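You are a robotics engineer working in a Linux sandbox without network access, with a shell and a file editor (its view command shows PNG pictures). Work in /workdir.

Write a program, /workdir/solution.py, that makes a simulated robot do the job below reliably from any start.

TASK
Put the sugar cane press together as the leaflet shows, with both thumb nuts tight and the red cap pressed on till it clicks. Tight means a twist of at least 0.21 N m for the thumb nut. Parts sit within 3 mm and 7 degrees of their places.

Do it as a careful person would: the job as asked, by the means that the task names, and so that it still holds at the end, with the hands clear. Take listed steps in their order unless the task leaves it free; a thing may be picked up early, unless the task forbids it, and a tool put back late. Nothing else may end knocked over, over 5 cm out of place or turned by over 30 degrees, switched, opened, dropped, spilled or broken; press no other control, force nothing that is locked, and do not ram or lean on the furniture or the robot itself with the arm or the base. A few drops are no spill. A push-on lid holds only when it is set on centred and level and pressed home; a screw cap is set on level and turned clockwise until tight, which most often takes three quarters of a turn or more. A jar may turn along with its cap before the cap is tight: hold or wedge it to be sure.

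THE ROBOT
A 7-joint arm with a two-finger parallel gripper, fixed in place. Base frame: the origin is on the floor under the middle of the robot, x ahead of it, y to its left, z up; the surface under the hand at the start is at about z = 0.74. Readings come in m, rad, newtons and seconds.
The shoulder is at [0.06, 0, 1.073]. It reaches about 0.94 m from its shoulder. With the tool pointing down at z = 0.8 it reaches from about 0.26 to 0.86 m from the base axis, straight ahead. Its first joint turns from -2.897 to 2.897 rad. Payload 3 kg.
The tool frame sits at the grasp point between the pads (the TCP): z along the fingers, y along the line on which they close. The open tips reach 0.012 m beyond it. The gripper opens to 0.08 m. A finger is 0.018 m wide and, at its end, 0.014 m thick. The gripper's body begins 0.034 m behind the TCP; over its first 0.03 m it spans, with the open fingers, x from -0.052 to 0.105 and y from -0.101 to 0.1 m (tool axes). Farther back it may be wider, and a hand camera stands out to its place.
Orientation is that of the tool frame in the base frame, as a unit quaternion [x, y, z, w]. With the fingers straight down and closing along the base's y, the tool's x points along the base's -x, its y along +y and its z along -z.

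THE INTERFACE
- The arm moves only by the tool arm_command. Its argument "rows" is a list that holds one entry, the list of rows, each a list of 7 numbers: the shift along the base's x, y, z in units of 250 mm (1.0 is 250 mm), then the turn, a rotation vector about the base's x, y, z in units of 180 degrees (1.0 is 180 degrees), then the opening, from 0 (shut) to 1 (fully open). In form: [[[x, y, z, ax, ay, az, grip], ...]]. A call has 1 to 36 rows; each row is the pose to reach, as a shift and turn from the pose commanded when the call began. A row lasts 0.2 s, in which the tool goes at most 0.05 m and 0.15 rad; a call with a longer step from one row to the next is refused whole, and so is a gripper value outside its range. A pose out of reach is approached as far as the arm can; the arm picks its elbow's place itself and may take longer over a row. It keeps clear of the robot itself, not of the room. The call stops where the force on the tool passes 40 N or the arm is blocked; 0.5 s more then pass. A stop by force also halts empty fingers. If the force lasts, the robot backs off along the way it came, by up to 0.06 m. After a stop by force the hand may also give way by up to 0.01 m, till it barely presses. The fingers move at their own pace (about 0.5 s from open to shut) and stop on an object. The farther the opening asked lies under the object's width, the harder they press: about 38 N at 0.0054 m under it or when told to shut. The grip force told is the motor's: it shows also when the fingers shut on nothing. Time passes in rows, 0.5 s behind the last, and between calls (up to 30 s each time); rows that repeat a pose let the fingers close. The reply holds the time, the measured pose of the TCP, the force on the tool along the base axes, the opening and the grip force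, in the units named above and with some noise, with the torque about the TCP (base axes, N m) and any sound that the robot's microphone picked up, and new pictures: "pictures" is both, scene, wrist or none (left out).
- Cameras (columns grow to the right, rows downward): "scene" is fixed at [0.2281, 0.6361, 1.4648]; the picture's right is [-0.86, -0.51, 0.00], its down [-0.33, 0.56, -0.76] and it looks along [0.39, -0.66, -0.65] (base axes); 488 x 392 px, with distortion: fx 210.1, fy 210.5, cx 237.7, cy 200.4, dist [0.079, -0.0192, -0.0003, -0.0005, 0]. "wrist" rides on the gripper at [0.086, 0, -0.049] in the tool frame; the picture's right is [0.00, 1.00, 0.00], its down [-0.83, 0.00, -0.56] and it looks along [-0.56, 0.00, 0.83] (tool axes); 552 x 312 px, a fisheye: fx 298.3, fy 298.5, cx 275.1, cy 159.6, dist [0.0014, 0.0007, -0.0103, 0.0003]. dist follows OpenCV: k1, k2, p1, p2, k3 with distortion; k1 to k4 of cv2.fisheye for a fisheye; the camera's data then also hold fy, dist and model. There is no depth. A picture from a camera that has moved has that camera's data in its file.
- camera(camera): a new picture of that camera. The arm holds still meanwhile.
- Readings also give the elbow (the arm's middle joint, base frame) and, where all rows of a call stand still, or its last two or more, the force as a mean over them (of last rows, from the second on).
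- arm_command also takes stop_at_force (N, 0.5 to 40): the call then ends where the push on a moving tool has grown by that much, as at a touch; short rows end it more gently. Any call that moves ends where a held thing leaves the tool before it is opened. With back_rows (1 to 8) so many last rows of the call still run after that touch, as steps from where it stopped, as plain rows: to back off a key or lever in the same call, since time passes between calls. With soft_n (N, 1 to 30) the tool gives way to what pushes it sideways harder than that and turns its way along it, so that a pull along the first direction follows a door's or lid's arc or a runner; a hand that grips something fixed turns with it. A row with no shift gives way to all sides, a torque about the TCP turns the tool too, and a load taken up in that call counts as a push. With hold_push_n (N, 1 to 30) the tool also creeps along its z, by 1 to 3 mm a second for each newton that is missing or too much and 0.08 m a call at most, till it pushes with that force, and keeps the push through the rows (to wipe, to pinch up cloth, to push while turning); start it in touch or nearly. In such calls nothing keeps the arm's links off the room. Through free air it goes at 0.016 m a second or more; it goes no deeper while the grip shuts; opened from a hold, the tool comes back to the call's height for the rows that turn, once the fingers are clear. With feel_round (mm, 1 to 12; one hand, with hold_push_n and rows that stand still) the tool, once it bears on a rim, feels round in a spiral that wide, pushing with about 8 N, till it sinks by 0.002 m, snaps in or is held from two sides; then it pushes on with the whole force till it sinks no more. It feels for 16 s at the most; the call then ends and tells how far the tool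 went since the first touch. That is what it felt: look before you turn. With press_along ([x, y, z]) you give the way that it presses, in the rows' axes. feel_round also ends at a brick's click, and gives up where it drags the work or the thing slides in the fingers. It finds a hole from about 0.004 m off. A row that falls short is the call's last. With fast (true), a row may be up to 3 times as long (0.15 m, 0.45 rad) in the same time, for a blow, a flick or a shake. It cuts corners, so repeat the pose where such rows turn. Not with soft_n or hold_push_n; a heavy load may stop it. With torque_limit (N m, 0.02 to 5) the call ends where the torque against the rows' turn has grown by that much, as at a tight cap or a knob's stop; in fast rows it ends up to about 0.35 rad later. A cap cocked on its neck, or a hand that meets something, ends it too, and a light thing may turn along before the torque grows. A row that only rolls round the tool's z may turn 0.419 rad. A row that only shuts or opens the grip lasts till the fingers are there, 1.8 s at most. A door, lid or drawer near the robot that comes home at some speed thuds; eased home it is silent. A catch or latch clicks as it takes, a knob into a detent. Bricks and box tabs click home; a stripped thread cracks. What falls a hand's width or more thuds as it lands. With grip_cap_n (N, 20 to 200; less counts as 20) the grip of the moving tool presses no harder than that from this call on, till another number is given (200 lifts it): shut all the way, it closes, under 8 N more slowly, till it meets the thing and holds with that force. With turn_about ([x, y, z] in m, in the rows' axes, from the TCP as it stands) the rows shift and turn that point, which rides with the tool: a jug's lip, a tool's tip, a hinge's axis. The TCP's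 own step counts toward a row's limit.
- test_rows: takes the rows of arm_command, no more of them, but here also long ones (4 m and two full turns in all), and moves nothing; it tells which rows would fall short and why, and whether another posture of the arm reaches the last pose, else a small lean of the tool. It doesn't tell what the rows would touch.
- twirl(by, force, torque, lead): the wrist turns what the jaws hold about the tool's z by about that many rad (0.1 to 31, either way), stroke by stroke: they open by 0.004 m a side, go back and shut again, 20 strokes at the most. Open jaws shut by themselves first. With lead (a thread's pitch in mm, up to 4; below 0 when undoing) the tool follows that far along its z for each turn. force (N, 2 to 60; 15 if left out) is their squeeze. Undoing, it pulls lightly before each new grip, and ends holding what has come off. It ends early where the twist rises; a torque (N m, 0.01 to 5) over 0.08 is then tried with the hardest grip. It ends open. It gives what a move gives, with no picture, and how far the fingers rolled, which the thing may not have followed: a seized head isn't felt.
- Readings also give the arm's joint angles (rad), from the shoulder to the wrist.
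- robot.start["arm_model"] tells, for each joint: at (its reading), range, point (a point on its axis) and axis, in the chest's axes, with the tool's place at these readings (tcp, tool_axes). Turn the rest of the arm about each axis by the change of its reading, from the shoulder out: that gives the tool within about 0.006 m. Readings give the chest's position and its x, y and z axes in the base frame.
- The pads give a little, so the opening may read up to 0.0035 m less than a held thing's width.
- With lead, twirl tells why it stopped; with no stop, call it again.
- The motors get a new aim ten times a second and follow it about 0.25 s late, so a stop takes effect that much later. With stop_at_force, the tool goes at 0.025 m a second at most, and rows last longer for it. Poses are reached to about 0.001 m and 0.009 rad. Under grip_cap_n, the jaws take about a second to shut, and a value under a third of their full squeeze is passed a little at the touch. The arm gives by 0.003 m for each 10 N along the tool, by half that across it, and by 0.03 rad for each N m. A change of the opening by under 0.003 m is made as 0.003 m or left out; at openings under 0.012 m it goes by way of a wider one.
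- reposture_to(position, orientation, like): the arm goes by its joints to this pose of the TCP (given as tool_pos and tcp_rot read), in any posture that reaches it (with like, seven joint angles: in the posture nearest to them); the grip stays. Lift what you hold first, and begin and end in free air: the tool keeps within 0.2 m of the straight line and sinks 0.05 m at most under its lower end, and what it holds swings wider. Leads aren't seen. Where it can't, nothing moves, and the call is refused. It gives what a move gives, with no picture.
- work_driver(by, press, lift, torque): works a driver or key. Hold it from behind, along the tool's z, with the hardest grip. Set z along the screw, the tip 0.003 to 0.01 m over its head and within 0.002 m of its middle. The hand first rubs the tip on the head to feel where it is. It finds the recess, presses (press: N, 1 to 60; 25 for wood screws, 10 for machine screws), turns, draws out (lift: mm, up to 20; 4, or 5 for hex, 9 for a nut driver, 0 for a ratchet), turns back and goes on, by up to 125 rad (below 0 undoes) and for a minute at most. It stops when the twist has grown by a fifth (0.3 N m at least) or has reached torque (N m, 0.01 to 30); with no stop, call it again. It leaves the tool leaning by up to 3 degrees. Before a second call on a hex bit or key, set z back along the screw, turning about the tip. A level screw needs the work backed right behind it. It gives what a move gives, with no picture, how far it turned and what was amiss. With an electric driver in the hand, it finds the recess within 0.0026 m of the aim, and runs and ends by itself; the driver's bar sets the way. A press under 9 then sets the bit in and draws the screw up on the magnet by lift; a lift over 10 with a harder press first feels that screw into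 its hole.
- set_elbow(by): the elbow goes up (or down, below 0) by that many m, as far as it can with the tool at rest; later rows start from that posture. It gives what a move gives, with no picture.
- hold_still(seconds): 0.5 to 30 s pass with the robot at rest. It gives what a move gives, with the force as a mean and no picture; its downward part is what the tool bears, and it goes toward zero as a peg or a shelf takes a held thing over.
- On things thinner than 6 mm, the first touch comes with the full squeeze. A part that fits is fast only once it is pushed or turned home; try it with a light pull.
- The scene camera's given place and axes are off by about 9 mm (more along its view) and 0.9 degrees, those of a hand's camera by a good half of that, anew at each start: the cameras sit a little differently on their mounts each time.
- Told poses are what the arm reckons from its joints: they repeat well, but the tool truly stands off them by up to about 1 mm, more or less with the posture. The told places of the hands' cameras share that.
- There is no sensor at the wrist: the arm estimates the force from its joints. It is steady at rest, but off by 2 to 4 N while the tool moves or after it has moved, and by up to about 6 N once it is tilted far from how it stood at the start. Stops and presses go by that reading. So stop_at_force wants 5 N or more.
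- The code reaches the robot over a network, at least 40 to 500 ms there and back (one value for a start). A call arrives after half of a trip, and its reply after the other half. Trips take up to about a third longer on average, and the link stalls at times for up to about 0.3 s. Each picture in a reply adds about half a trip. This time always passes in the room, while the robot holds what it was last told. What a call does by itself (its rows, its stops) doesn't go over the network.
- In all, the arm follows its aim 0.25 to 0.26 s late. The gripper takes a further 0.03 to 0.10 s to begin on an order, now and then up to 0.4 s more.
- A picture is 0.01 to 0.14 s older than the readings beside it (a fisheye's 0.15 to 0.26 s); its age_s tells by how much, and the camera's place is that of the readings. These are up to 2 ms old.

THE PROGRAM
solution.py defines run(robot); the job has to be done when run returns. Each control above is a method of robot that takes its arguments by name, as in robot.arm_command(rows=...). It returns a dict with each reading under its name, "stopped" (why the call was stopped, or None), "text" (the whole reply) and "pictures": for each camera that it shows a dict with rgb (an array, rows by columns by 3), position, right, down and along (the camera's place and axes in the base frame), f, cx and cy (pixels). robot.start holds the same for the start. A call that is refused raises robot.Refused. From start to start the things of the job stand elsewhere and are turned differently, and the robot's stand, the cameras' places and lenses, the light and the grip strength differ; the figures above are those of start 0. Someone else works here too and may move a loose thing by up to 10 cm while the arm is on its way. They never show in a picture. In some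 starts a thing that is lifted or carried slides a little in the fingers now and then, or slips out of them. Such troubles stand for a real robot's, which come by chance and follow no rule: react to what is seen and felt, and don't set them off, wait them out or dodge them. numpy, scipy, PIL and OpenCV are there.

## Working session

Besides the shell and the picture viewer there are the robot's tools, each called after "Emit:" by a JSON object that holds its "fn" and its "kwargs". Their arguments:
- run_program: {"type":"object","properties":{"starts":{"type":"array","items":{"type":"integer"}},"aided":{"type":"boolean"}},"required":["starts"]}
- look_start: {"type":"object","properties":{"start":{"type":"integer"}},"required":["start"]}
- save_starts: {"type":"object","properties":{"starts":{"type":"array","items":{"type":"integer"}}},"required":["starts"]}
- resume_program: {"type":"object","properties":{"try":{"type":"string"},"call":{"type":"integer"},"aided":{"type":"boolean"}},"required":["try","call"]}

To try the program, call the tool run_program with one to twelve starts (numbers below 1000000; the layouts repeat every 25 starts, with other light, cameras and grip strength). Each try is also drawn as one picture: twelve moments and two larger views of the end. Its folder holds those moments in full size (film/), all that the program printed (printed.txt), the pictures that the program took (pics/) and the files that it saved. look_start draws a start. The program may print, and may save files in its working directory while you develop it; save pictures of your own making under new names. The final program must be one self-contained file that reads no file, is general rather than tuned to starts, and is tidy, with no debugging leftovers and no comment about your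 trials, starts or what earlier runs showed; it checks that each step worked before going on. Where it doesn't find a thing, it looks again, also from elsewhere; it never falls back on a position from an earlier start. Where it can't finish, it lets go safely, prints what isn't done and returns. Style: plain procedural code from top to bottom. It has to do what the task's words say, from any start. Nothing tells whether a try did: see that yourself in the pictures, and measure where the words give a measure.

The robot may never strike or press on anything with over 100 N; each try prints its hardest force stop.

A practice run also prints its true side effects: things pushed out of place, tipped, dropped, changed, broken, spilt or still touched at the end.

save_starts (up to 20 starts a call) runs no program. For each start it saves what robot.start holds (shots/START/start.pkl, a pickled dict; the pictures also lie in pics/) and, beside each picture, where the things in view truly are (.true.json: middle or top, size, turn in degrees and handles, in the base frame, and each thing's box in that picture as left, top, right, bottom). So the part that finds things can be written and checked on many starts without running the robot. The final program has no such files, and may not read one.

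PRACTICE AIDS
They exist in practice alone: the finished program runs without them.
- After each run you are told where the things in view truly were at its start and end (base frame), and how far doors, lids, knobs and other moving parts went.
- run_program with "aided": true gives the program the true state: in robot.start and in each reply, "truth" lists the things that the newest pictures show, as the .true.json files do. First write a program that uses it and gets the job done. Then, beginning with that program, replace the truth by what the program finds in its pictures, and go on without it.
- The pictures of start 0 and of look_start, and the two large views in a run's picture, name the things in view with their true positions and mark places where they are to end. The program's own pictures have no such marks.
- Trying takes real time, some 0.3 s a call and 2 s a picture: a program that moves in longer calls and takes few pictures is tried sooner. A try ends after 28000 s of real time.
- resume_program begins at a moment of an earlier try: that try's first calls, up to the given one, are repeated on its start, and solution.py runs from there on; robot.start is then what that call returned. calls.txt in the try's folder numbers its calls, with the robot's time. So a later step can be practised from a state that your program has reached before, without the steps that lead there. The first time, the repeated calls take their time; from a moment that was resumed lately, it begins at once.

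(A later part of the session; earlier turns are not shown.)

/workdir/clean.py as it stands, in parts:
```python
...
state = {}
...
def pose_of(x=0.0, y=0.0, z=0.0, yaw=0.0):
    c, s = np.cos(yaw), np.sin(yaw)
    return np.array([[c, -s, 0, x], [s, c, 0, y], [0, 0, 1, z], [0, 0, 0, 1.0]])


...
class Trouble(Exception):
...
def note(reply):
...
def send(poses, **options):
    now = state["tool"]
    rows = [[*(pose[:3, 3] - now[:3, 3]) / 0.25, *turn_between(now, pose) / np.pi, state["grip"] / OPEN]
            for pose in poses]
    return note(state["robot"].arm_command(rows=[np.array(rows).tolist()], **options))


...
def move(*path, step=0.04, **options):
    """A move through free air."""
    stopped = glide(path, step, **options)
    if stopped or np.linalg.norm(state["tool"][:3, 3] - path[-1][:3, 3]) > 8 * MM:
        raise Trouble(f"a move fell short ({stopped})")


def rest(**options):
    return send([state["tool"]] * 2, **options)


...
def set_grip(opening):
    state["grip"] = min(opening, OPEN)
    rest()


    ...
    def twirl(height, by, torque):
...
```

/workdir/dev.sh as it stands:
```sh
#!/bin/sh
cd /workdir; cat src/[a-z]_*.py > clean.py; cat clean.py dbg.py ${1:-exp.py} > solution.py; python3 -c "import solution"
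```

```bash
cd /workdir && cat > exp_torque.py <<'E'
def experiment(robot):
    start = robot.start
    state.update({"robot": robot, "grip": 0.044, "held": None, "clicked": False, "blocked": []})
    note(start)
    home = state["tool"]
    def nut(full=False):
        r = rest(pictures="wrist")
        n = [t for t in r["truth"] if t["name"] == "thumb nut" and t["centre"][2] > 0.8]
        if full: print(n, "\n", r["text"][:900])
        return n[0]["yaw"] if n else None
    def scan(tag, angles):
        out = []
        for a in angles:
            goal = home @ pose_of(yaw=a)
            r = send([goal, goal]); out.append(r['torque'][2])
        print(tag, f"F {r['grasp_force']:.0f} w {state['width']*1000:.1f} mean {np.mean(out):.3f} nut {nut()} |", " ".join(f"{100*v:.0f}" for v in out))
    nut(True)
    A = 0.05 * np.arange(1, 25)
    for k in range(2):
        scan("open cw", A); move(home)
        set_grip(0); rest()
        scan("shut cw", A)
        set_grip(0.044); move(home)
    for torque in (0.26, 0.4, 0.26):
        r = note(robot.twirl(by=1.2, force=30, torque=torque, lead=1.25)); print(r["text"][-420:], "nut", nut())
        move(home, home)
    set_grip(0); rest()
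    for k in range(4): scan("shut ccw", -0.3 * k - 0.05 * np.arange(1, 7))
    for k in range(8): scan("shut cw", -1.2 + 0.3 * k + 0.05 * np.arange(1, 7))
    set_grip(0.044)
E
./dev.sh exp_torque.py
```

```text
(no output)
```

Emit:
{"fn": "resume_program", "kwargs": {"try": "047_start173", "call": 233, "aided": true}}

```text
start 173: the program ran to its end; ended at 942 s after 207 calls; force stops 0; side effects: none; picture: runs/049_start173/film.png
truly, at the start (base frame, m): cane press base middle [0.501, 0.151, 0.807], turned -179.0 degrees; brass bush middle [0.601, 0.436, 0.75], turned -150.0 degrees; short roller middle [0.652, 0.282, 0.798], turned 61.0 degrees; spacer sleeve middle [0.671, 0.143, 0.776], turned 141.0 degrees; gear wheel middle [0.769, 0.012, 0.752], turned -64.0 degrees; brass bush middle [0.447, 0.284, 0.75], turned 148.0 degrees; drive roller middle [0.785, 0.474, 0.811], turned -25.0 degrees; spacer sleeve middle [0.583, 0.337, 0.776], turned 79.0 degrees; gear wheel middle [0.493, -0.242, 0.752], turned 92.0 degrees; top plate middle [0.583, -0.364, 0.746], turned -147.0 degrees; crank middle [0.861, -0.134, 0.771], turned -158.0 degrees; thumb nut middle [0.511, -0.006, 0.747], turned -43.0 degrees; thumb nut middle [0.902, -0.201, 0.747], turned 12.0 degrees; spindle cap middle [0.569, -0.008, 0.748], turned 92.0 degrees
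truly, at the end (base frame, m): cane press base middle [0.504, 0.138, 0.807], turned 174.0 degrees; brass bush middle [0.479, 0.127, 0.767], turned -172.0 degrees; short roller middle [0.527, 0.122, 0.82], turned -7.0 degrees; spacer sleeve middle [0.423, 0.133, 0.806], turned 144.0 degrees; gear wheel middle [0.769, 0.012, 0.752], turned -64.0 degrees; drive roller middle [0.479, 0.127, 0.833], turned -171.0 degrees; spacer sleeve middle [0.583, 0.115, 0.806], turned 22.0 degrees; gear wheel middle [0.493, -0.242, 0.752], turned 92.0 degrees; top plate middle [0.503, 0.124, 0.848], turned 174.0 degrees; crank middle [0.861, -0.134, 0.771], turned -158.0 degrees; thumb nut middle [0.582, 0.116, 0.861], turned -130.0 degrees; thumb nut middle [0.902, -0.201, 0.747], turned 12.0 degrees; roller holder middle [0.75, 0.345, 0.753], turned -90.0 degrees; cane press leaflet middle [0.942, 0.123, 0.873], turned -90.0 degrees
.155 nut -126.0 | 16 0 3 25 23 26
shut ccw F 22 w 28.9 mean 0.063 nut -125.0 | 28 18 1 -1 -1 -7
shut cw F 22 w 28.9 mean 0.297 nut -126.0 | 14 33 39 33 36 23
  * force 887 [-9.2, 20.2, 3.0] [578.7 141.5 134.5]
  * force 888 [-9.1, 20.1, 3.3] [578.8 141.4 134.5]
shut cw F 22 w 28.5 mean 0.262 nut -126.0 | 16 39 26 23 24 29
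  * force 889 [-12.0, 19.9, 2.8] [579.8 140.5 134.2]
shut cw F 22 w 29.3 mean 0.433 nut -128.0 | 30 38 62 56 46 28
shut cw F 22 w 28.5 mean 0.327 nut -128.0 | 34 28 29 39 29 37
shut cw F 22 w 29.3 mean 0.423 nut -129.0 | 39 54 46 44 40 31
shut cw F 22 w 28.1 mean 0.257 nut -130.0 | 28 24 15 30 20 37
shut cw F 22 w 28.1 mean 0.532 nut -132.0 | 64 57 51 49 47 51
  * force 936 [20.0, 11.4, 1.2] [580.5 140.7 134.7]
  * force 937 [21.5, 10.6, 1.0] [580.4 139.2 134.6]
  * stop 939 stopped in row 2: the held thing left the tool; the commanded pose is now the measured one [573.2 140.  131.1]
shut cw F 18 w 0.0 mean 0.385 nut -130.0 | 39 40 49 36 42 25
END 942 cpu 1
real 820
```

```bash
cd /workdir && cat runs/049_start173/printed.txt | head -150; cat exp_torque.py
```

```text
  * stop 650 the twist at the wrist rose to the torque asked for [580.1 139.9 134.3]
  twirl 0.367 F 0.0 
[{'name': 'thumb nut', 'centre': [0.582, 0.139, 0.861], 'size': [0.03, 0.03, 0.015], 'yaw': -125.0, 'tilt': 0, 'foot_top_z': [0.854, 0.869]}] 
 t: 651.0
tool_pos: [0.5801, 0.1399, 0.8743]
tcp_rot: [0.19, 0.982, -0.001, 0.002]
contact_force: [0.9, 1.1, -0.1]
mean force: [0.83, 1.07, -0.05]
torque: [-0.14, 0.19, 0.18]
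gripper_width: 0.0456
grasp_force: 0.1
joint angles: [0.309, 0.283, -0.044, 2.267, 0.016, 0.59, 0.635]
elbow: [0.221, 0.047, 1.3529]
joints allow a turn about the tool's z of: [2.094, -4.887]
chest position: [-0.0001, -0.0001, 1.0731]
chest axes: [[1.0, 0.0, 0.0], [0.0, 1.0, 0.0], [0.0, 0.0, 1.0]]
open cw F 0 w 45.6 mean 0.236 nut -125.0 | 11 30 26 25 30 30 22 39 21 28 11 9 13 14 31 17 28 21 22 22 24 26 33 34
shut cw F 22 w 28.9 mean 0.349 nut -127.0 | 46 33 35 31 36 27 18 27 35 39 56 56 38 43 39 38 23 30 23 33 27 43 38 24
open cw F 0 w 44.1 mean 0.257 nut -127.0 | 26 26 22 29 22 37 22 31 16 14 24 21 15 30 24 35 30 24 28 25 39 15 31 30
shut cw F 22 w 28.9 mean 0.358 nut -129.0 | 37 48 42 45 37 30 30 21 30 31 28 49 31 39 36 38 39 33 32 13 42 45 47 37
  * stop 805 the twist at the wrist rose to the torque asked for [578.1 140.1 133.2]
  twirl 0.017 F 0.1 
rce: [-1.3, 0.4, -1.4]
mean force: [-1.16, 0.42, -1.38]
torque: [-0.16, -0.21, 0.24]
gripper_width: 0.0448
grasp_force: 0.1
joint angles: [0.302, 0.279, -0.037, 2.274, 0.003, 0.583, 0.707]
elbow: [0.2198, 0.047, 1.3541]
chest position: [-0.0001, -0.0001, 1.0731]
chest axes: [[1.0, 0.0, 0.0], [0.0, 1.0, 0.0], [0.0, 0.0, 1.0]]
fingers rolled: 0.017
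strokes: 2
stopped: the twist at the wrist rose to the torque asked for nut -130.0
  twirl 1.204 F 0.1 
0.1396, 0.8743]
tcp_rot: [0.711, 0.703, -0.001, 0.001]
contact_force: [0.7, 0.0, -0.6]
mean force: [0.76, 0.03, -0.64]
torque: [-0.12, 0.23, 0.27]
gripper_width: 0.0448
grasp_force: 0.1
joint angles: [0.464, 0.29, -0.197, 2.262, 0.094, 0.599, 1.778]
elbow: [0.217, 0.0609, 1.3529]
chest position: [-0.0001, -0.0001, 1.0731]
chest axes: [[1.0, 0.0, 0.0], [0.0, 1.0, 0.0], [0.0, 0.0, 1.0]]
fingers rolled: 1.204
strokes: 2 nut -130.0
  * stop 831 the twist at the wrist rose to the torque asked for [580.3 138.8 134.4]
  twirl 0.035 F 0.0 
force: [-0.2, 0.1, -1.2]
mean force: [-0.15, 0.09, -1.23]
torque: [-0.27, 0.07, 0.17]
gripper_width: 0.0445
grasp_force: 0.0
joint angles: [0.293, 0.283, -0.033, 2.267, 0.014, 0.592, 0.726]
elbow: [0.221, 0.0461, 1.354]
chest position: [-0.0001, -0.0001, 1.0731]
chest axes: [[1.0, 0.0, 0.0], [0.0, 1.0, 0.0], [0.0, 0.0, 1.0]]
fingers rolled: 0.035
strokes: 2
stopped: the twist at the wrist rose to the torque asked for nut -130.0
shut ccw F 22 w 29.3 mean 0.097 nut -128.0 | -11 1 22 5 18 23
shut ccw F 22 w 28.5 mean 0.172 nut -127.0 | 15 22 40 17 -2 11
shut ccw F 22 w 28.9 mean 0.155 nut -126.0 | 16 0 3 25 23 26
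shut ccw F 22 w 28.9 mean 0.063 nut -125.0 | 28 18 1 -1 -1 -7
shut cw F 22 w 28.9 mean 0.297 nut -126.0 | 14 33 39 33 36 23
  * force 887 [-9.2, 20.2, 3.0] [578.7 141.5 134.5]
  * force 888 [-9.1, 20.1, 3.3] [578.8 141.4 134.5]
shut cw F 22 w 28.5 mean 0.262 nut -126.0 | 16 39 26 23 24 29
  * force 889 [-12.0, 19.9, 2.8] [579.8 140.5 134.2]
shut cw F 22 w 29.3 mean 0.433 nut -128.0 | 30 38 62 56 46 28
shut cw F 22 w 28.5 mean 0.327 nut -128.0 | 34 28 29 39 29 37
shut cw F 22 w 29.3 mean 0.423 nut -129.0 | 39 54 46 44 40 31
shut cw F 22 w 28.1 mean 0.257 nut -130.0 | 28 24 15 30 20 37
shut cw F 22 w 28.1 mean 0.532 nut -132.0 | 64 57 51 49 47 51
  * force 936 [20.0, 11.4, 1.2] [580.5 140.7 134.7]
  * force 937 [21.5, 10.6, 1.0] [580.4 139.2 134.6]
  * stop 939 stopped in row 2: the held thing left the tool; the commanded pose is now the measured one [573.2 140.  131.1]
shut cw F 18 w 0.0 mean 0.385 nut -130.0 | 39 40 49 36 42 25
END 942 cpu 1
real 820




































































def experiment(robot):
    start = robot.start
    state.update({"robot": robot, "grip": 0.044, "held": None, "clicked": False, "blocked": []})
    note(start)
    home = state["tool"]
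    def nut(full=False):
        r = rest(pictures="wrist")
        n = [t for t in r["truth"] if t["name"] == "thumb nut" and t["centre"][2] > 0.8]
        if full: print(n, "\n", r["text"][:900])
        return n[0]["yaw"] if n else None
    def scan(tag, angles):
        out = []
        for a in angles:
            goal = home @ pose_of(yaw=a)
            r = send([goal, goal]); out.append(r['torque'][2])
        print(tag, f"F {r['grasp_force']:.0f} w {state['width']*1000:.1f} mean {np.mean(out):.3f} nut {nut()} |", " ".join(f"{100*v:.0f}" for v in out))
    nut(True)
    A = 0.05 * np.arange(1, 25)
    for k in range(2):
        scan("open cw", A); move(home)
        set_grip(0); rest()
        scan("shut cw", A)
        set_grip(0.044); move(home)
    for torque in (0.26, 0.4, 0.26):
        r = note(robot.twirl(by=1.2, force=30, torque=torque, lead=1.25)); print(r["text"][-420:], "nut", nut())
        move(home, home)
    set_grip(0); rest()
    for k in range(4): scan("shut ccw", -0.3 * k - 0.05 * np.arange(1, 7))
    for k in range(8): scan("shut cw", -1.2 + 0.3 * k + 0.05 * np.arange(1, 7))
    set_grip(0.044)
```

```bash
cd /workdir && cat src/h_build.py; cat build.sh dev.sh
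```

```text
# ---------------------------------------------------------------- the steps of the leaflet
# Each: the part, its seat in the base's frame (x, z, turn), and the height where it first meets the press.

STEPS = [
    ("bush", -SOCKET_X, 17, 0, RIM), ("bush", SOCKET_X, 17, 0, RIM),
    ("short roller", -SOCKET_X, 22, 0, 38), ("drive roller", SOCKET_X, 22, 15, 38),
    ("sleeve", -STUD_X, 30, 0, 134), ("sleeve", STUD_X, 30, 0, 134),
    ("plate", 0, 102, 0, 164),
    ("nut", -STUD_X, 121, 0, 134), ("nut", STUD_X, 121, 0, 134),
    ("gear", -SOCKET_X, 116, 0, 138), ("gear", SOCKET_X, 116, 15, 164),
    ("crank", SOCKET_X, 139.5, -75, 164),
    ("cap", SOCKET_X, 155, 0, 164),
]
NUT_HOME = 114 * MM
DEPTH_SLACK = 4.5 * MM


def height_of(thing):
    return (state["tool"] @ thing["in hand"])[2, 3] - TABLE


def tool_over(thing, seat, height):
    return state["base"]["pose"] @ shifted(seat, UP * (height - seat[2, 3])) @ inverse(thing["in hand"])


def aim(thing, seat, entry):
    """Brings the held part just over its seat, with both measured anew."""
    travel(tool_over(thing, seat, entry + 0.02))
    view, before = look(), thing["in hand"]
    if not measure_held(view) or np.linalg.norm(turn_between(before, thing["in hand"])) > 12 * DEG:
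        raise Trouble(f"the {thing['kind']} has swung in the fingers")
    if not measure_base([view]):
        tool, middle = state["tool"], middle_of(state["base"])
        side = tool[:3, 1] * np.sign(tool[:2, 1] @ -tool[:2, 3])
        if not any(measure_base([look_at(middle + by * side, heading_of(tool), 0.26)]) for by in (0.09, -0.09)):
            raise Trouble("the base is not where it was", middle)
        travel(tool_over(thing, seat, entry + 0.02))
        measure_held(look())
    settle(tool_over(thing, seat, entry + 0.005))


def lower(thing, height, force=8):
    """Lowers the held part till it touches; tells whether it has touched."""
    stopped = glide([shifted(state["tool"], UP * (height - height_of(thing)))], step=0.01, stop_at_force=force)
    if not holds(thing):
        raise Trouble(f"the {thing['kind']} has left the fingers")
    return bool(stopped)


def insert(thing, seat, entry):
    """Lowers the held part into its seat, feeling for the way in where it does not go at once."""
    floor = seat[2, 3] - DEPTH_SLACK - 3 * MM
    for feels in (0, 2, 2):
        aim(thing, seat, entry)
        for feel in range(feels + 1):
            if feel:
                send([state["tool"]] * 3, hold_push_n=8, feel_round=4, press_along=[0, 0, -1])
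            if not lower(thing, floor):
                raise Trouble(f"the {thing['kind']} meets no seat", middle_of(state["base"]))
            if height_of(thing) < seat[2, 3] + DEPTH_SLACK:
                return
        move(shifted(state["tool"], UP * (entry + 0.02 - height_of(thing))), step=0.01)
    raise Trouble(f"the {thing['kind']} does not go in")


def screw_down(seat):
    """Runs the nut down its stud till the twist rises, then gives it a last, firmer turn."""
    def twirl(height, by, torque):
        state["grip"] = GRIPS["nut"][0]["width"] * MM + 2 * MARGIN
        goal = hand_at(carry(state["base"]["pose"], (seat[0, 3], 0, height)), heading_of(state["tool"]))
        move(shifted(goal, UP * max(0, state["tool"][2, 3] - goal[2, 3])))
        settle(goal)
        reply = note(state["robot"].twirl(by=by, force=30, torque=torque, lead=1.25))
        if state["width"] < 0.03:
            raise Trouble("the nut has left the stud")
        return "twist" in (reply["stopped"] or ""), reply["fingers rolled"]

    for _ in range(12):
        if twirl(135.5 * MM, 9.0, 0.26)[0]:
            twirl(134 * MM, 1.2, 0.4)
            tight, rolled = twirl(134 * MM, 2.0, 0.26)
            if tight and rolled < 1.0:
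                return
    raise Trouble("the nut does not come tight")


def press_cap(thing, seat):
    for force in (15, 22, 30):
        if not state["clicked"]:
            lower(thing, seat[2, 3] - 0.01, force)
    if not state["clicked"]:
        raise Trouble("the cap does not click")


def fitted(number):
    return next((thing for thing in state["things"] if thing.get("step") == number), None)


def turn_spindle(roller, turn):
    """Turns a fitted roller till its square stands as the leaflet shows."""
    for _ in range(3):
        top = carry(roller["pose"], (0, 0, 0.11))
        state["grip"] = OPEN
        roller["views"] = [look_at(top, azimuth(top) + side * DEG, 0.12) for side in (-20, 40)]
        find_square(roller, roller["views"], neighbours(roller))
        off = wrap(yaw_of(state["base"]["pose"]) + turn - yaw_of(roller["pose"]), np.pi / 2)
        roller["seat"] = inverse(state["base"]["pose"]) @ roller["pose"]
        plan = best_plan(roller, ways_to_take(roller, [0], 1), lambda hand: [(0, roller["pose"] @ pose_of(yaw=off))])
        if abs(off) < 3.5 * DEG or not plan:
            return
        grasp(roller, *plan[:2])
        move(plan[2] @ inverse(roller["in hand"]))
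        roller["seat"] = inverse(state["base"]["pose"]) @ plan[2]
        let_go(roller, plan[2])


def check_press(thing):
    """A look at the part just fitted and at those fitted before."""
    state["grip"] = OPEN
    view = look_at(middle_of(thing), heading_of(state["tool"]), 0.22)
    measure_base([view])
    for other in state["things"]:
        if "step" in other and not in_place(other, [view]):
            raise Trouble(f"the {other['kind']} does not show in its seat", middle_of(other))


def look_in_seat(number):
    """A part that is nowhere on the bench may be in its seat after all."""
    kind, x, z, turn, _ = STEPS[number]
    seat = pose_of(x * MM, 0, NUT_HOME if kind == "nut" else z * MM, turn * DEG)
    thing = {"kind": kind, "seat": seat, "step": number, "pose": state["base"]["pose"] @ seat}
    point = middle_of(thing)
    if not in_place(thing, [look_at(point, azimuth(point) + side * DEG, 0.2) for side in (-50, 40, 130)], SURE):
        raise Trouble(f"no {kind} is in sight")
    state["things"].append(thing)


def do_step(number):
    kind, x, z, turn, entry = STEPS[number]
    loose = [thing for thing in state["things"] if thing["kind"] == kind and "seat" not in thing]
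    if not loose:
        return look_in_seat(number)
    if kind == "gear":
        turn_spindle(fitted(2 + (x > 0)), turn * DEG)
    thing = min(loose, key=lambda thing: np.hypot(*thing["pose"][:2, 3]))
    seat = fetch(thing, pose_of(x * MM, 0, z * MM, turn * DEG))
    state["clicked"] = False
    insert(thing, seat, entry * MM)
    if kind == "cap":
        press_cap(thing, seat)
    if kind == "nut":
        set_grip(state["width"] + 2 * MARGIN)
        state["held"] = None
        screw_down(seat)
        seat[2, 3] = NUT_HOME
    thing.update(seat=seat, step=number)
    state["tried"] = []
    let_go(thing, state["base"]["pose"] @ seat)
    check_press(thing)


# ---------------------------------------------------------------- the job

def rise(height):
    glide([within_reach(shifted(state["tool"], UP * max(0.0, TABLE + height - state["tool"][2, 3])))], step=0.015)


def free_hand():
    """Leaves the hand empty and clear; a part that is still held goes on a free spot."""
    thing = state["held"] if state["held"] and "seat" not in state["held"] else None
    if thing and holds(thing):
        rise(0.19 + state["tool"][2, 3] - TABLE - height_of(thing))
        unwind()
        thing["pose"] = state["tool"] @ thing["in hand"]
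        for tilt in tilts_for(thing):
            plan = plan_setting_down(thing, [(0, inverse(thing["in hand"]), thing["grip"])], tilt)
            if plan:
                return set_down(thing, plan[2])
        for spot in islice(free_spots(thing, None), 1):
            tool = hand_at((*spot, TABLE), azimuth(spot))
            travel(shifted(tool, UP * (0.03 - load_height(tool))))
            glide([shifted(tool, UP * (-0.005 - load_height(tool)))], step=0.004, stop_at_force=5)
    if thing:
        forget(thing)
    state["held"] = None
    set_grip(state["width"] + MARGIN)
    rise(0.24)
    unwind()


def recover(trouble):
    point = trouble.args[1] if len(trouble.args) > 1 else state["tool"][:3, 3]
    free_hand()
    look_again(search(point))


def begin(robot):
    start = robot.start
    state.clear()
    state.update({"robot": robot, "grip": OPEN, "held": None, "clicked": False, "mount": np.zeros(6),
                  "things": [], "lost": [], "tried": [], "blocked": [],
                  "shoulder": np.array(start["chest position"]) + start["arm_model"]["point"][0],
                  "mid roll": np.mean(start["arm_model"]["range"][6])})
    note(start)
    state["camera"] = inverse(state["tool"]) @ camera_told(start["pictures"]["wrist"])


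def steps_left():
    return [number for number in range(len(STEPS)) if not fitted(number)]


def run(robot):
    begin(robot)
    trouble, setbacks = None, [0] * len(STEPS)
    mishaps = (Trouble, ValueError, robot.Refused)
    while (steps_left() or trouble) and max(setbacks) < 8:
        try:
            if "base" not in state:
                first_survey()
            elif trouble:
                recover(trouble)
            trouble = None
            if steps_left():
                unwind()
                do_step(steps_left()[0])
        except mishaps as error:
            print("Setback:", error.args[0])
            trouble = error
            setbacks[min(steps_left(), default=-1)] += 1
    try:
        free_hand()
    except mishaps as error:
        print("Setback while letting go:", error.args[0])
    left = [STEPS[number][0] for number in steps_left()]
    print("Not done: " + ", ".join(left) if left else "The press is together.")
#!/bin/sh
cd /workdir; cat src/[a-z]_*.py > solution.py
#!/bin/sh
cd /workdir; cat src/[a-z]_*.py > clean.py; cat clean.py dbg.py ${1:-exp.py} > solution.py; python3 -c "import solution"
```

```bash
cd /workdir && ./build.sh && wc solution.py && cat src/a_head.py src/b_shapes.py src/c_views.py
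```

```text
 1861 11079 85659 solution.py
"""Assembles the sugar cane press as its leaflet shows.

The hand camera is calibrated on the press base, the bench is surveyed, and each part is
then looked at closely, picked up, measured in the hand and set in its place by touch.
Lengths are in metres unless a table says millimetres; a pose is a 4 x 4 matrix.
"""
from contextlib import suppress
from itertools import islice, product

import cv2
import numpy as np
from scipy.optimize import least_squares
from scipy.spatial.transform import Rotation

MM = 0.001
DEG = np.pi / 180
TABLE = 0.74
UP = np.array([0.0, 0.0, 1.0])

state = {}


# ---------------------------------------------------------------- poses

def pose_of(x=0.0, y=0.0, z=0.0, yaw=0.0):
    c, s = np.cos(yaw), np.sin(yaw)
    return np.array([[c, -s, 0, x], [s, c, 0, y], [0, 0, 1, z], [0, 0, 0, 1.0]])


def turned(vector):
    pose = np.eye(4)
    pose[:3, :3] = Rotation.from_rotvec(vector).as_matrix()
    return pose


def shifted(pose, by):
    return pose_of(*by) @ pose


def inverse(pose):
    return np.linalg.inv(pose)


def carry(pose, points):
    return np.asarray(points) @ pose[:3, :3].T + pose[:3, 3]


def yaw_of(pose):
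    return np.arctan2(pose[1, 0], pose[0, 0])


def azimuth(point):
    return np.arctan2(point[1], point[0])


def wrap(angle, period=2 * np.pi):
    return (angle + period / 2) % period - period / 2


def gap(a, b):
    """Level distance between two poses."""
    return np.linalg.norm(a[:2, 3] - b[:2, 3])


def turn_between(a, b):
    return Rotation.from_matrix(b[:3, :3] @ a[:3, :3].T).as_rotvec()


# ---------------------------------------------------------------- shapes (millimetres)
# A solid is (x, y, half x, half y, bottom, top); a half y of 0 makes it round.
# An edge is an array of points with their directions. Each part stands on its origin.

def ring(radius, z, x=0.0):
    a = np.linspace(0, 2 * np.pi, int(np.clip(radius * 4, 20, 60)), endpoint=False)
    return np.c_[x + radius * np.cos(a), radius * np.sin(a), z + 0 * a, -np.sin(a), np.cos(a), 0 * a]


def line(a, b, step=3.0):
    a, b = np.array(a, float), np.array(b, float)
    length = np.linalg.norm(b - a)
    count = max(2, int(length / step))
    along = (np.arange(count)[:, None] + 1) / (count + 1)
    return np.c_[a + (b - a) * along, np.tile((b - a) / length, (count, 1))]


def frame(half_x, half_y, z, step=3.0):
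    corners = [(half_x, half_y, z), (-half_x, half_y, z), (-half_x, -half_y, z), (half_x, -half_y, z)]
    return np.vstack([line(corners[i - 1], corners[i], step) for i in range(4)])


def posts(half_x, half_y, bottom, top, step=2.0):
    return np.vstack([line((i * half_x, j * half_y, bottom), (i * half_x, j * half_y, top), step)
                      for i in (-1, 1) for j in (-1, 1)])


def teeth(z):
    flanks = [line((20.5, side * 2.7, z), (27.3, side * 1.5, z), 1.3) for side in (-1, 1)]
    flanks = np.vstack(flanks + [line((27.5, -1.2, z), (27.5, 1.2, z))])
    turns = [pose_of(yaw=30 * k * DEG) for k in range(12)]
    return np.vstack([np.c_[carry(t, flanks[:, :3]), carry(t, flanks[:, 3:])] for t in turns])


def skin_of(solids):
    """Points all over the solids' sides and tops."""
    points = []
    for x, y, half_x, half_y, bottom, top in solids:
        step = 6 if half_x < 150 else 15
        rim = frame(half_x, half_y, 0, step)[:, :3] if half_y else ring(half_x, 0)[:, :3]
        points += [rim + (x, y, z) for z in np.linspace(top, bottom, int((top - bottom) / step) + 2)]
        points += [rim * scale + (x, y, top) for scale in (0.3, 0.65)]
    return np.vstack(points)


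def shape(solids, edges=(), outlined=()):
    """Outlined lists the round solids whose sides give edges to fit."""
    solids = np.array([solid for solid in solids if solid[5] > solid[4]], float)
    x, y, half_x, half_y, bottom, top = solids.T
    half_y = np.where(half_y > 0, half_y, half_x)
    boxes = np.c_[x - half_x, y - half_y, bottom, x + half_x, y + half_y, top] * MM
    middle = np.average(boxes[:, :3] + boxes[:, 3:], axis=0, weights=half_x * half_y * (top - bottom)) / 2
    return {"solids": solids * MM, "outlined": solids[list(outlined)] * MM, "skin": skin_of(solids) * MM,
            "edges": np.vstack([np.zeros((0, 6)), *edges]) * [MM, MM, MM, 1, 1, 1],
            "boxes": boxes, "middle": middle}


def square_spindle(top):
    return [posts(4, 4, 95, top - 1), frame(4, 4, top, 0.8)]


def roller_shape(square_top, top):
    solids = [(0, 0, 5.5, 0, 0, 17), (0, 0, 22.2, 0, 17, 77), (0, 0, 6, 0, 77, 94),
              (0, 0, 4, 4, 94, square_top), (0, 0, 3.6, 0, square_top, top)]
    edges = [ring(22.2, z) for z in (17, 23, 71, 77)] + [ring(21.1, 77), ring(6, 94), ring(5.5, 0)]
    return shape(solids, edges + square_spindle(square_top), (0, 1, 4) if top > square_top else (0, 1))


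SOCKET_X, STUD_X = 24, 80
RIM = 26
SHAPES = {
    "base": shape(
        [(0, 0, 104.4, 59.4, 0, 14), (0, 57.2, 104.4, 2.2, 0, RIM), (0, -57.2, 104.4, 2.2, 0, RIM),
         (0, -74, 16, 14, 0, RIM)]
        + [solid for side in (-1, 1) for solid in (
            (side * 102.2, 0, 2.2, 59.4, 0, RIM), (side * SOCKET_X, 0, 16, 0, 0, RIM),
            (side * STUD_X, 0, 11, 0, 0, 30), (side * STUD_X, 0, 4, 0, 0, 134))],
        [edge[(np.abs(edge[:, 0]) > 19) | (edge[:, 1] > 0)]
         for edge in (frame(104.4, 59.4, RIM, 4), frame(100.1, 55.1, RIM, 4))]
        + [ring(radius, z, side * x) for side in (-1, 1)
           for radius, z, x in ((16.1, RIM, SOCKET_X), (9.3, RIM, SOCKET_X), (11.1, 30, STUD_X))]),
    "bush": shape([(0, 0, 9, 0, 0, 9), (0, 0, 14, 0, 9, 21)],
                  [ring(14, 21), ring(14, 9), ring(7.3, 21), ring(8.5, 0), ring(5.8, 0)], [1]),
    "short roller": roller_shape(116, 116),
    "drive roller": roller_shape(130, 142),
    "sleeve": shape([(0, 0, 11, 0, 0, 72)], [ring(radius, z) for radius in (11, 5.5) for z in (0, 72)], [0]),
    "plate": shape([(0, 0, 97, 20, 0, 12)],
                   [frame(97, 20, 12), frame(97, 20, 0)]
                   + [ring(radius, 12, side * x) for side in (-1, 1)
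                      for radius, x in ((6.4, SOCKET_X), (4.8, STUD_X))]),
    "nut": shape([(0, 0, 9, 0, 0, 5), (0, 0, 14.3, 0, 5, 15)],
                 [ring(14, 15), ring(4.1, 15), ring(14.3, 5), ring(9, 0), ring(4.1, 0)], [1]),
    "gear": shape([(0, 0, 27, 0, 0, 12), (0, 0, 12, 0, 12, 24)],
                  [teeth(12), teeth(0), ring(12, 24), frame(4.4, 4.4, 24, 0.8), frame(4.4, 4.4, 0, 0.8)], [1]),
    "crank": shape([(0, 0, 12, 0, 0, 14), (45, 0, 45, 8, 0, 7), (84, 0, 8, 0, 7, 25), (84, 0, 10.5, 0, 25, 61)],
                   [ring(12, 14), ring(12, 0), frame(4.4, 4.4, 14, 0.8), ring(8, 7, 84)]
                   + [line((13, y, z), (78, y, z)) for y in (-8, 8) for z in (0, 7)], [0]),
    "cap": shape([(0, 0, 10.8, 0, 0, 16)], [ring(10.8, 0), ring(10.3, 16.2), ring(4, 0)], [0]),
    "holder": shape([(0, 0, 75, 40, 0, 26)],
                    [frame(75, 40, 26), frame(75, 40, 0)] + [ring(6, 26, x) for x in (-40, 40)]),
    "leaflet": shape([(0, 6.5 * k, 212, 89 - 6.5 * k, 19 * k - 17, 19 * k + 2) for k in range(14)],
                     [line((-212, -89, 3), (212, -89, 3), 6)]
                     + [line((x, -89, 3), (x, 86, 264), 6) for x in (-212, 212)]),
}
SQUARES = {kind: shape(SHAPES[kind]["solids"] / MM, edges) for kind, edges in (
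    ("short roller", square_spindle(116)), ("drive roller", square_spindle(130)), ("gear", [frame(4.4, 4.4, 24, 0.5)]))}
FINGER = shape([(0, 7, 9.5, 7, -8, 12), (0, 13, 11, 13, -42, -8)])


def blocked(solids, points, eye, shrink):
    """Which of the points the solids hide from the eye, all in the solids' frame."""
    way = eye - points + 1e-12
    hidden = np.zeros(len(points), bool)
    for x, y, half_x, half_y, bottom, top in solids:
        offset = points - (x, y, (bottom + top) / 2)
        half = np.array([half_x, half_y or half_x, (top - bottom) / 2]) - shrink
        a, b = (-half - offset) / way, (half - offset) / way
        enter, leave = np.minimum(a, b).max(1), np.maximum(a, b).min(1)
        if not half_y:
            square = (way[:, :2] ** 2).sum(1)
            middle = -(way[:, :2] * offset[:, :2]).sum(1) / square
            spread = middle ** 2 - ((offset[:, :2] ** 2).sum(1) - half[0] ** 2) / square
            root = np.sqrt(np.maximum(spread, 0))
            enter, leave = np.maximum(enter, middle - root), np.minimum(leave, middle + root)
        hidden |= (leave > np.maximum(enter, 0)) & (enter < 1) & (half[2] > 0)
    return hidden


def edges_seen(form, pose, eye, others):
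    """The shape's edges, in its own frame, that the eye sees past it and the other things."""
    local = carry(inverse(pose), eye)
    edges = [form["edges"]]
    for x, y, radius, _, bottom, top in form["outlined"]:
        to_eye = local[:2] - (x, y)
        spread = np.arccos(min(1.0, radius / np.linalg.norm(to_eye)))
        for angle in azimuth(to_eye) + np.array([-spread, spread]):
            foot = (x + radius * np.cos(angle), y + radius * np.sin(angle))
            edges.append(line((*foot, bottom), (*foot, top), 2 * MM))
    edges = np.vstack(edges)
    edges = edges[~blocked(form["solids"], edges[:, :3], local, 0.35 * MM)]
    for other, where in others:
        back = inverse(where)
        edges = edges[~blocked(other["solids"], carry(back @ pose, edges[:, :3]), carry(back, eye), -0.7 * MM)]
    return edges


def points_of(thing):
    return carry(thing["pose"], SHAPES[thing["kind"]]["skin"])


def middle_of(thing):
    return carry(thing["pose"], SHAPES[thing["kind"]]["middle"])


def upright(thing):
    return thing["pose"][2, 2] > 0.98


def lean_of(pose):
    """How many degrees a thing in this pose is tipped over."""
    return np.arccos(np.clip(pose[2, 2], -1, 1)) / DEG


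def tipped(thing):
    return abs(thing["pose"][2, 2]) < 0.98


def end_for_end(thing):
    middle = SHAPES[thing["kind"]]["middle"]
    return thing["pose"] @ pose_of(*middle) @ turned((0, np.pi, 0)) @ pose_of(*-middle)


def resting(kind, tilt, place):
    """The pose of a thing that rests at the place, tipped over by that many degrees; the crank tips round its arm."""
    if not tilt:
        return place
    axis = np.array((1, 0, 0) if kind == "crank" else (0, 1, 0))
    pose = turned(axis * tilt * DEG) @ pose_of(*-SHAPES[kind]["middle"])
    return place @ shifted(pose, -UP * carry(pose, SHAPES[kind]["skin"])[:, 2].min())


def inside(thing, points, shrink):
    """Which of the points lie that deep in the thing."""
    local, found = carry(inverse(thing["pose"]), points), np.zeros(len(points), bool)
    for x, y, half_x, half_y, bottom, top in SHAPES[thing["kind"]]["solids"]:
        off = np.abs(local - (x, y, (bottom + top) / 2))
        side = np.minimum(half_x - off[:, 0], half_y - off[:, 1]) if half_y else half_x - np.hypot(*off[:, :2].T)
        found |= np.minimum(side, (top - bottom) / 2 - off[:, 2]) > shrink
    return found


# ---------------------------------------------------------------- pictures

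def camera_told(picture):
    camera = np.eye(4)
    camera[:3] = np.array([picture[key] for key in ("right", "down", "along", "position")]).T
    camera[:3, :3] = Rotation.from_matrix(camera[:3, :3]).as_matrix()
    return camera


def mounted(view, mount):
    """The view with its camera placed by the tool's pose, which is told more finely than the camera's."""
    camera = view["tool"] @ state["camera"] @ pose_of(*mount[:3]) @ turned(mount[3:])
    return {**view, "camera": camera, "back": inverse(camera)}


def view_from(picture, tool, width):
    fingers = [(FINGER, tool @ pose_of(yaw=turn) @ pose_of(y=width / 2)) for turn in (0, np.pi)]
    return mounted({"tool": tool, "fingers": fingers, "lens": np.array(picture["dist"]),
                    "focal": np.array([picture["f"], picture["fy"]]),
                    "centre": np.array([picture["cx"], picture["cy"]]),
                    "rgb": cv2.GaussianBlur(picture["rgb"].astype(np.float32), (0, 0), 0.7)}, state["mount"])


def project(view, points):
    local = carry(view["back"], points)
    radius = np.hypot(local[..., 0], local[..., 1]) + 1e-12
    angle = np.minimum(np.arctan2(radius, local[..., 2]), 1.3)
    bent = angle * np.polyval([*view["lens"][3::-1], 1], angle ** 2)
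    return local[..., :2] * (bent / radius)[..., None] * view["focal"] + view["centre"]


def unproject(view, pixel, z):
    """The point at height z that shows at the pixel."""
    flat = (np.asarray(pixel) - view["centre"]) / view["focal"]
    bent = angle = np.linalg.norm(flat) + 1e-12
    for _ in range(5):
        angle = bent / np.polyval([*view["lens"][3::-1], 1], angle ** 2)
    camera = view["camera"]
    ray = camera[:3, :3] @ np.r_[flat / bent * np.sin(angle), np.cos(angle)]
    return camera[:3, 3] + ray * (z - camera[2, 3]) / min(ray[2], -1e-3)


def distance_to(view, point):
    return np.linalg.norm(point - view["camera"][:3, 3])


def within(view, pixels, margin=3):
    size = np.array(view["rgb"].shape[1::-1])
    return ((pixels > margin) & (pixels < size - 1 - margin)).all(-1)


def sample(image, pixels, method=cv2.INTER_LINEAR):
    return cv2.remap(image, pixels.astype(np.float32), None, method, borderMode=cv2.BORDER_REPLICATE)


def match_edges(view, form, pose, reach, others=()):
    """Finds the picture's edge near each seen edge point, up to reach pixels across it."""
    edges = edges_seen(form, pose, view["camera"][:3, 3], [*view["fingers"], *others])
    pixels = project(view, carry(pose, edges[:, :3]))
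    along = project(view, carry(pose, edges[:, :3] + 1e-4 * edges[:, 3:])) - pixels
    along /= np.linalg.norm(along, axis=1)[:, None] + 1e-12
    shown = within(view, pixels)
    points, pixels, along = edges[shown, :3], pixels[shown], along[shown]
    across = along[:, ::-1] * (1, -1)
    if not len(points):
        return points, pixels, across, np.zeros(0)
    steps = np.arange(-reach - 1, reach + 1.01, 0.5)
    path = pixels[:, None] + steps[:, None] * across[:, None]
    profile = sum(sample(view["rgb"], path + k * along[:, None], cv2.INTER_CUBIC) for k in (-1, 0, 1)) / 3
    slope = np.linalg.norm(profile[:, 2:] - profile[:, :-2], axis=2)
    left, middle, right, steps = slope[:, :-2], slope[:, 1:-1], slope[:, 2:], steps[2:-2]
    peaks = np.sqrt(middle) * (middle >= left) * (middle >= right) * np.exp(-0.5 * (steps / reach) ** 2)
    best = np.arange(len(points)), peaks.argmax(1)
    left, middle, right = left[best], middle[best], right[best]
    offset = steps[best[1]] + 0.25 * (left - right) / np.minimum(left - 2 * middle + right, -1e-6)
    contrast = middle * 170 / (np.minimum(profile.mean((1, 2)), 130) + 40)
    weight = np.clip((contrast - 3) / 9, 0, 1) * (peaks[best] > 0)
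    return points, pixels + np.clip(offset, -reach, reach)[:, None] * across, across, weight


def misses(view, match, pose):
    points, pixels, across, _ = match
    return ((project(view, carry(pose, points)) - pixels) * across).sum(1)


def edge_errors(views, matches, pose, reach):
    """The edges' misses in pixels, damped so that stray edges count little."""
    miss = np.concatenate([misses(view, match, pose) for view, match in zip(views, matches)]) / (0.3 * reach)
    weight = np.concatenate([match[3] for match in matches])
    return 0.3 * reach * np.sign(miss) * np.sqrt(weight * np.log1p(miss ** 2))


def votes(form, pose, views, others):
    """For each seen edge point of the shape, how clearly the pictures show an edge in its place (0 to 1)."""
    matches = [match_edges(view, form, pose, 1.5, others) for view in views]
    return np.concatenate([match[3] * (np.abs(misses(view, match, pose)) < 0.8) for view, match in zip(views, matches)])


def edges_shown(form, pose, views, others):
    """How many of the shape's edge points lie open to view in the pictures."""
    return len(votes(form, pose, views, others))


def agreement(form, pose, views, others):
    """The share of the shape's edges that the pictures show in their places."""
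    agree = votes(form, pose, views, others)
    return agree.sum() / (len(agree) + 10)


def fit(form, pose, views, slack, reaches=(4, 2.5, 1.5, 1.5), others=(), pivot=np.eye(4)):
    """Refines a pose on the pictures' edges; returns it with its agreement.

    Slack tells how far the pose may be off along and about the axes of the pivot, which is
    given in the shape's frame; 0 holds an axis fixed.
    """
    slack = np.array(slack, float)
    free = np.flatnonzero(slack)

    def moved(values):
        step = np.zeros(6)
        step[free] = values * slack[free]
        return pose @ pivot @ pose_of(*step[:3]) @ turned(step[3:]) @ inverse(pivot)

    values = np.zeros(len(free))
    for reach in reaches:
        matches = [match_edges(view, form, moved(values), reach, others) for view in views]
        values = least_squares(lambda x: np.r_[edge_errors(views, matches, moved(x), reach), x], values, max_nfev=4).x
    return moved(values), agreement(form, moved(values), views, others)


ON_TABLE = (10 * MM, 10 * MM, 0, 0, 0, 0.2)


# ---------------------------------------------------------------- the base and the camera's mount

def red_rings(view):
    """Pixels of the red patches that are about as large as the base's red socket."""
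    red, green, blue = np.moveaxis(view["rgb"] + 4, -1, 0)
    mask = ((red / green > 1.5) & (red / green > 1.3 * green / blue)).astype(np.uint8)
    outlines, _ = cv2.findContours(mask, cv2.RETR_EXTERNAL, cv2.CHAIN_APPROX_NONE)
    found = []
    for outline in outlines:
        moments = cv2.moments(cv2.convexHull(outline))
        if moments["m00"] > 30:
            pixel = np.array([moments["m10"], moments["m01"]]) / moments["m00"]
            distance = distance_to(view, unproject(view, pixel, TABLE + RIM * MM))
            width = np.sqrt(moments["m00"] * 4 / np.pi) * distance / view["focal"][0]
            if 24 * MM < width < 42 * MM and within(view, pixel, 18 * MM * view["focal"][0] / distance):
                found.append(pixel)
    return found


def spot_base(view):
    """The base's rough pose from one picture: a red socket in a green tray. Returns score, pose, pixel."""
    red, green, blue = np.moveaxis(view["rgb"] + 4, -1, 0)
    painted = ((green > 1.05 * red) & (green > 1.03 * blue)).astype(np.float32)
    inner, outer = [frame(105 + d, 60 + d, RIM - 5, 8)[:, :3] * MM for d in (-10, 14)]
    best = (0.0, None, None)
    for pixel in red_rings(view):
        socket = unproject(view, pixel, TABLE + (RIM - 2) * MM)
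        for yaw in np.arange(0, 360, 3) * DEG:
            pose = pose_of(socket[0], socket[1], TABLE, yaw) @ pose_of(-SOCKET_X * MM)
            tray, bench = [project(view, carry(pose, points)) for points in (inner, outer)]
            score = (sample(painted, tray[None])[0] * within(view, tray)).mean() - sample(painted, bench[None]).mean()
            if score > best[0]:
                best = (score, pose, pixel)
    return best


def calibrate(views):
    """Finds how the hand camera sits on its mount, and the base's pose; None without enough sightings."""
    sightings = [(view, *spot_base(view)) for view in views]
    sightings = [s for s in sightings if s[1] > 0.55]
    sightings = [s for s in sightings if gap(s[2], sightings[-1][2]) < 0.04]
    if len(sightings) < 4:
        return None
    views, newest = [s[0] for s in sightings], sightings[-1][2]
    usual = np.array([8 * MM] * 3 + [0.012] * 3)

    def socket_errors(x):
        socket = (x[6], x[7], TABLE + (RIM - 2) * MM)
        return np.concatenate([project(mounted(s[0], x[:6]), socket) - s[3] for s in sightings] + [x[:6] / usual])

    def base_errors(x):
        trial = [mounted(view, x[:6]) for view in views]
        return np.r_[edge_errors(trial, matches, pose_of(x[6], x[7], TABLE, x[8]), reach), x[:6] / usual]

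    x = np.r_[np.zeros(6), carry(newest, (SOCKET_X * MM, 0, 0))[:2]]
    x = least_squares(socket_errors, x, x_scale=0.01, loss="soft_l1").x
    yaw = yaw_of(newest) + np.median([wrap(yaw_of(s[2]) - yaw_of(newest)) for s in sightings])
    base = pose_of(x[6], x[7], TABLE, yaw) @ pose_of(-SOCKET_X * MM)
    base, _ = fit(SHAPES["base"], base, [mounted(view, x[:6]) for view in views], ON_TABLE, (5, 3, 2))
    x = np.r_[x[:6], base[:2, 3], yaw_of(base)]
    for reach in (3, 3, 3, 2, 2, 2, 1.5, 1.5):
        matches = [match_edges(mounted(view, x[:6]), SHAPES["base"], base, reach) for view in views]
        x = least_squares(base_errors, x, x_scale=0.01, max_nfev=10).x
        base = pose_of(x[6], x[7], TABLE, x[8])
    state["mount"] = x[:6]
    return base
```

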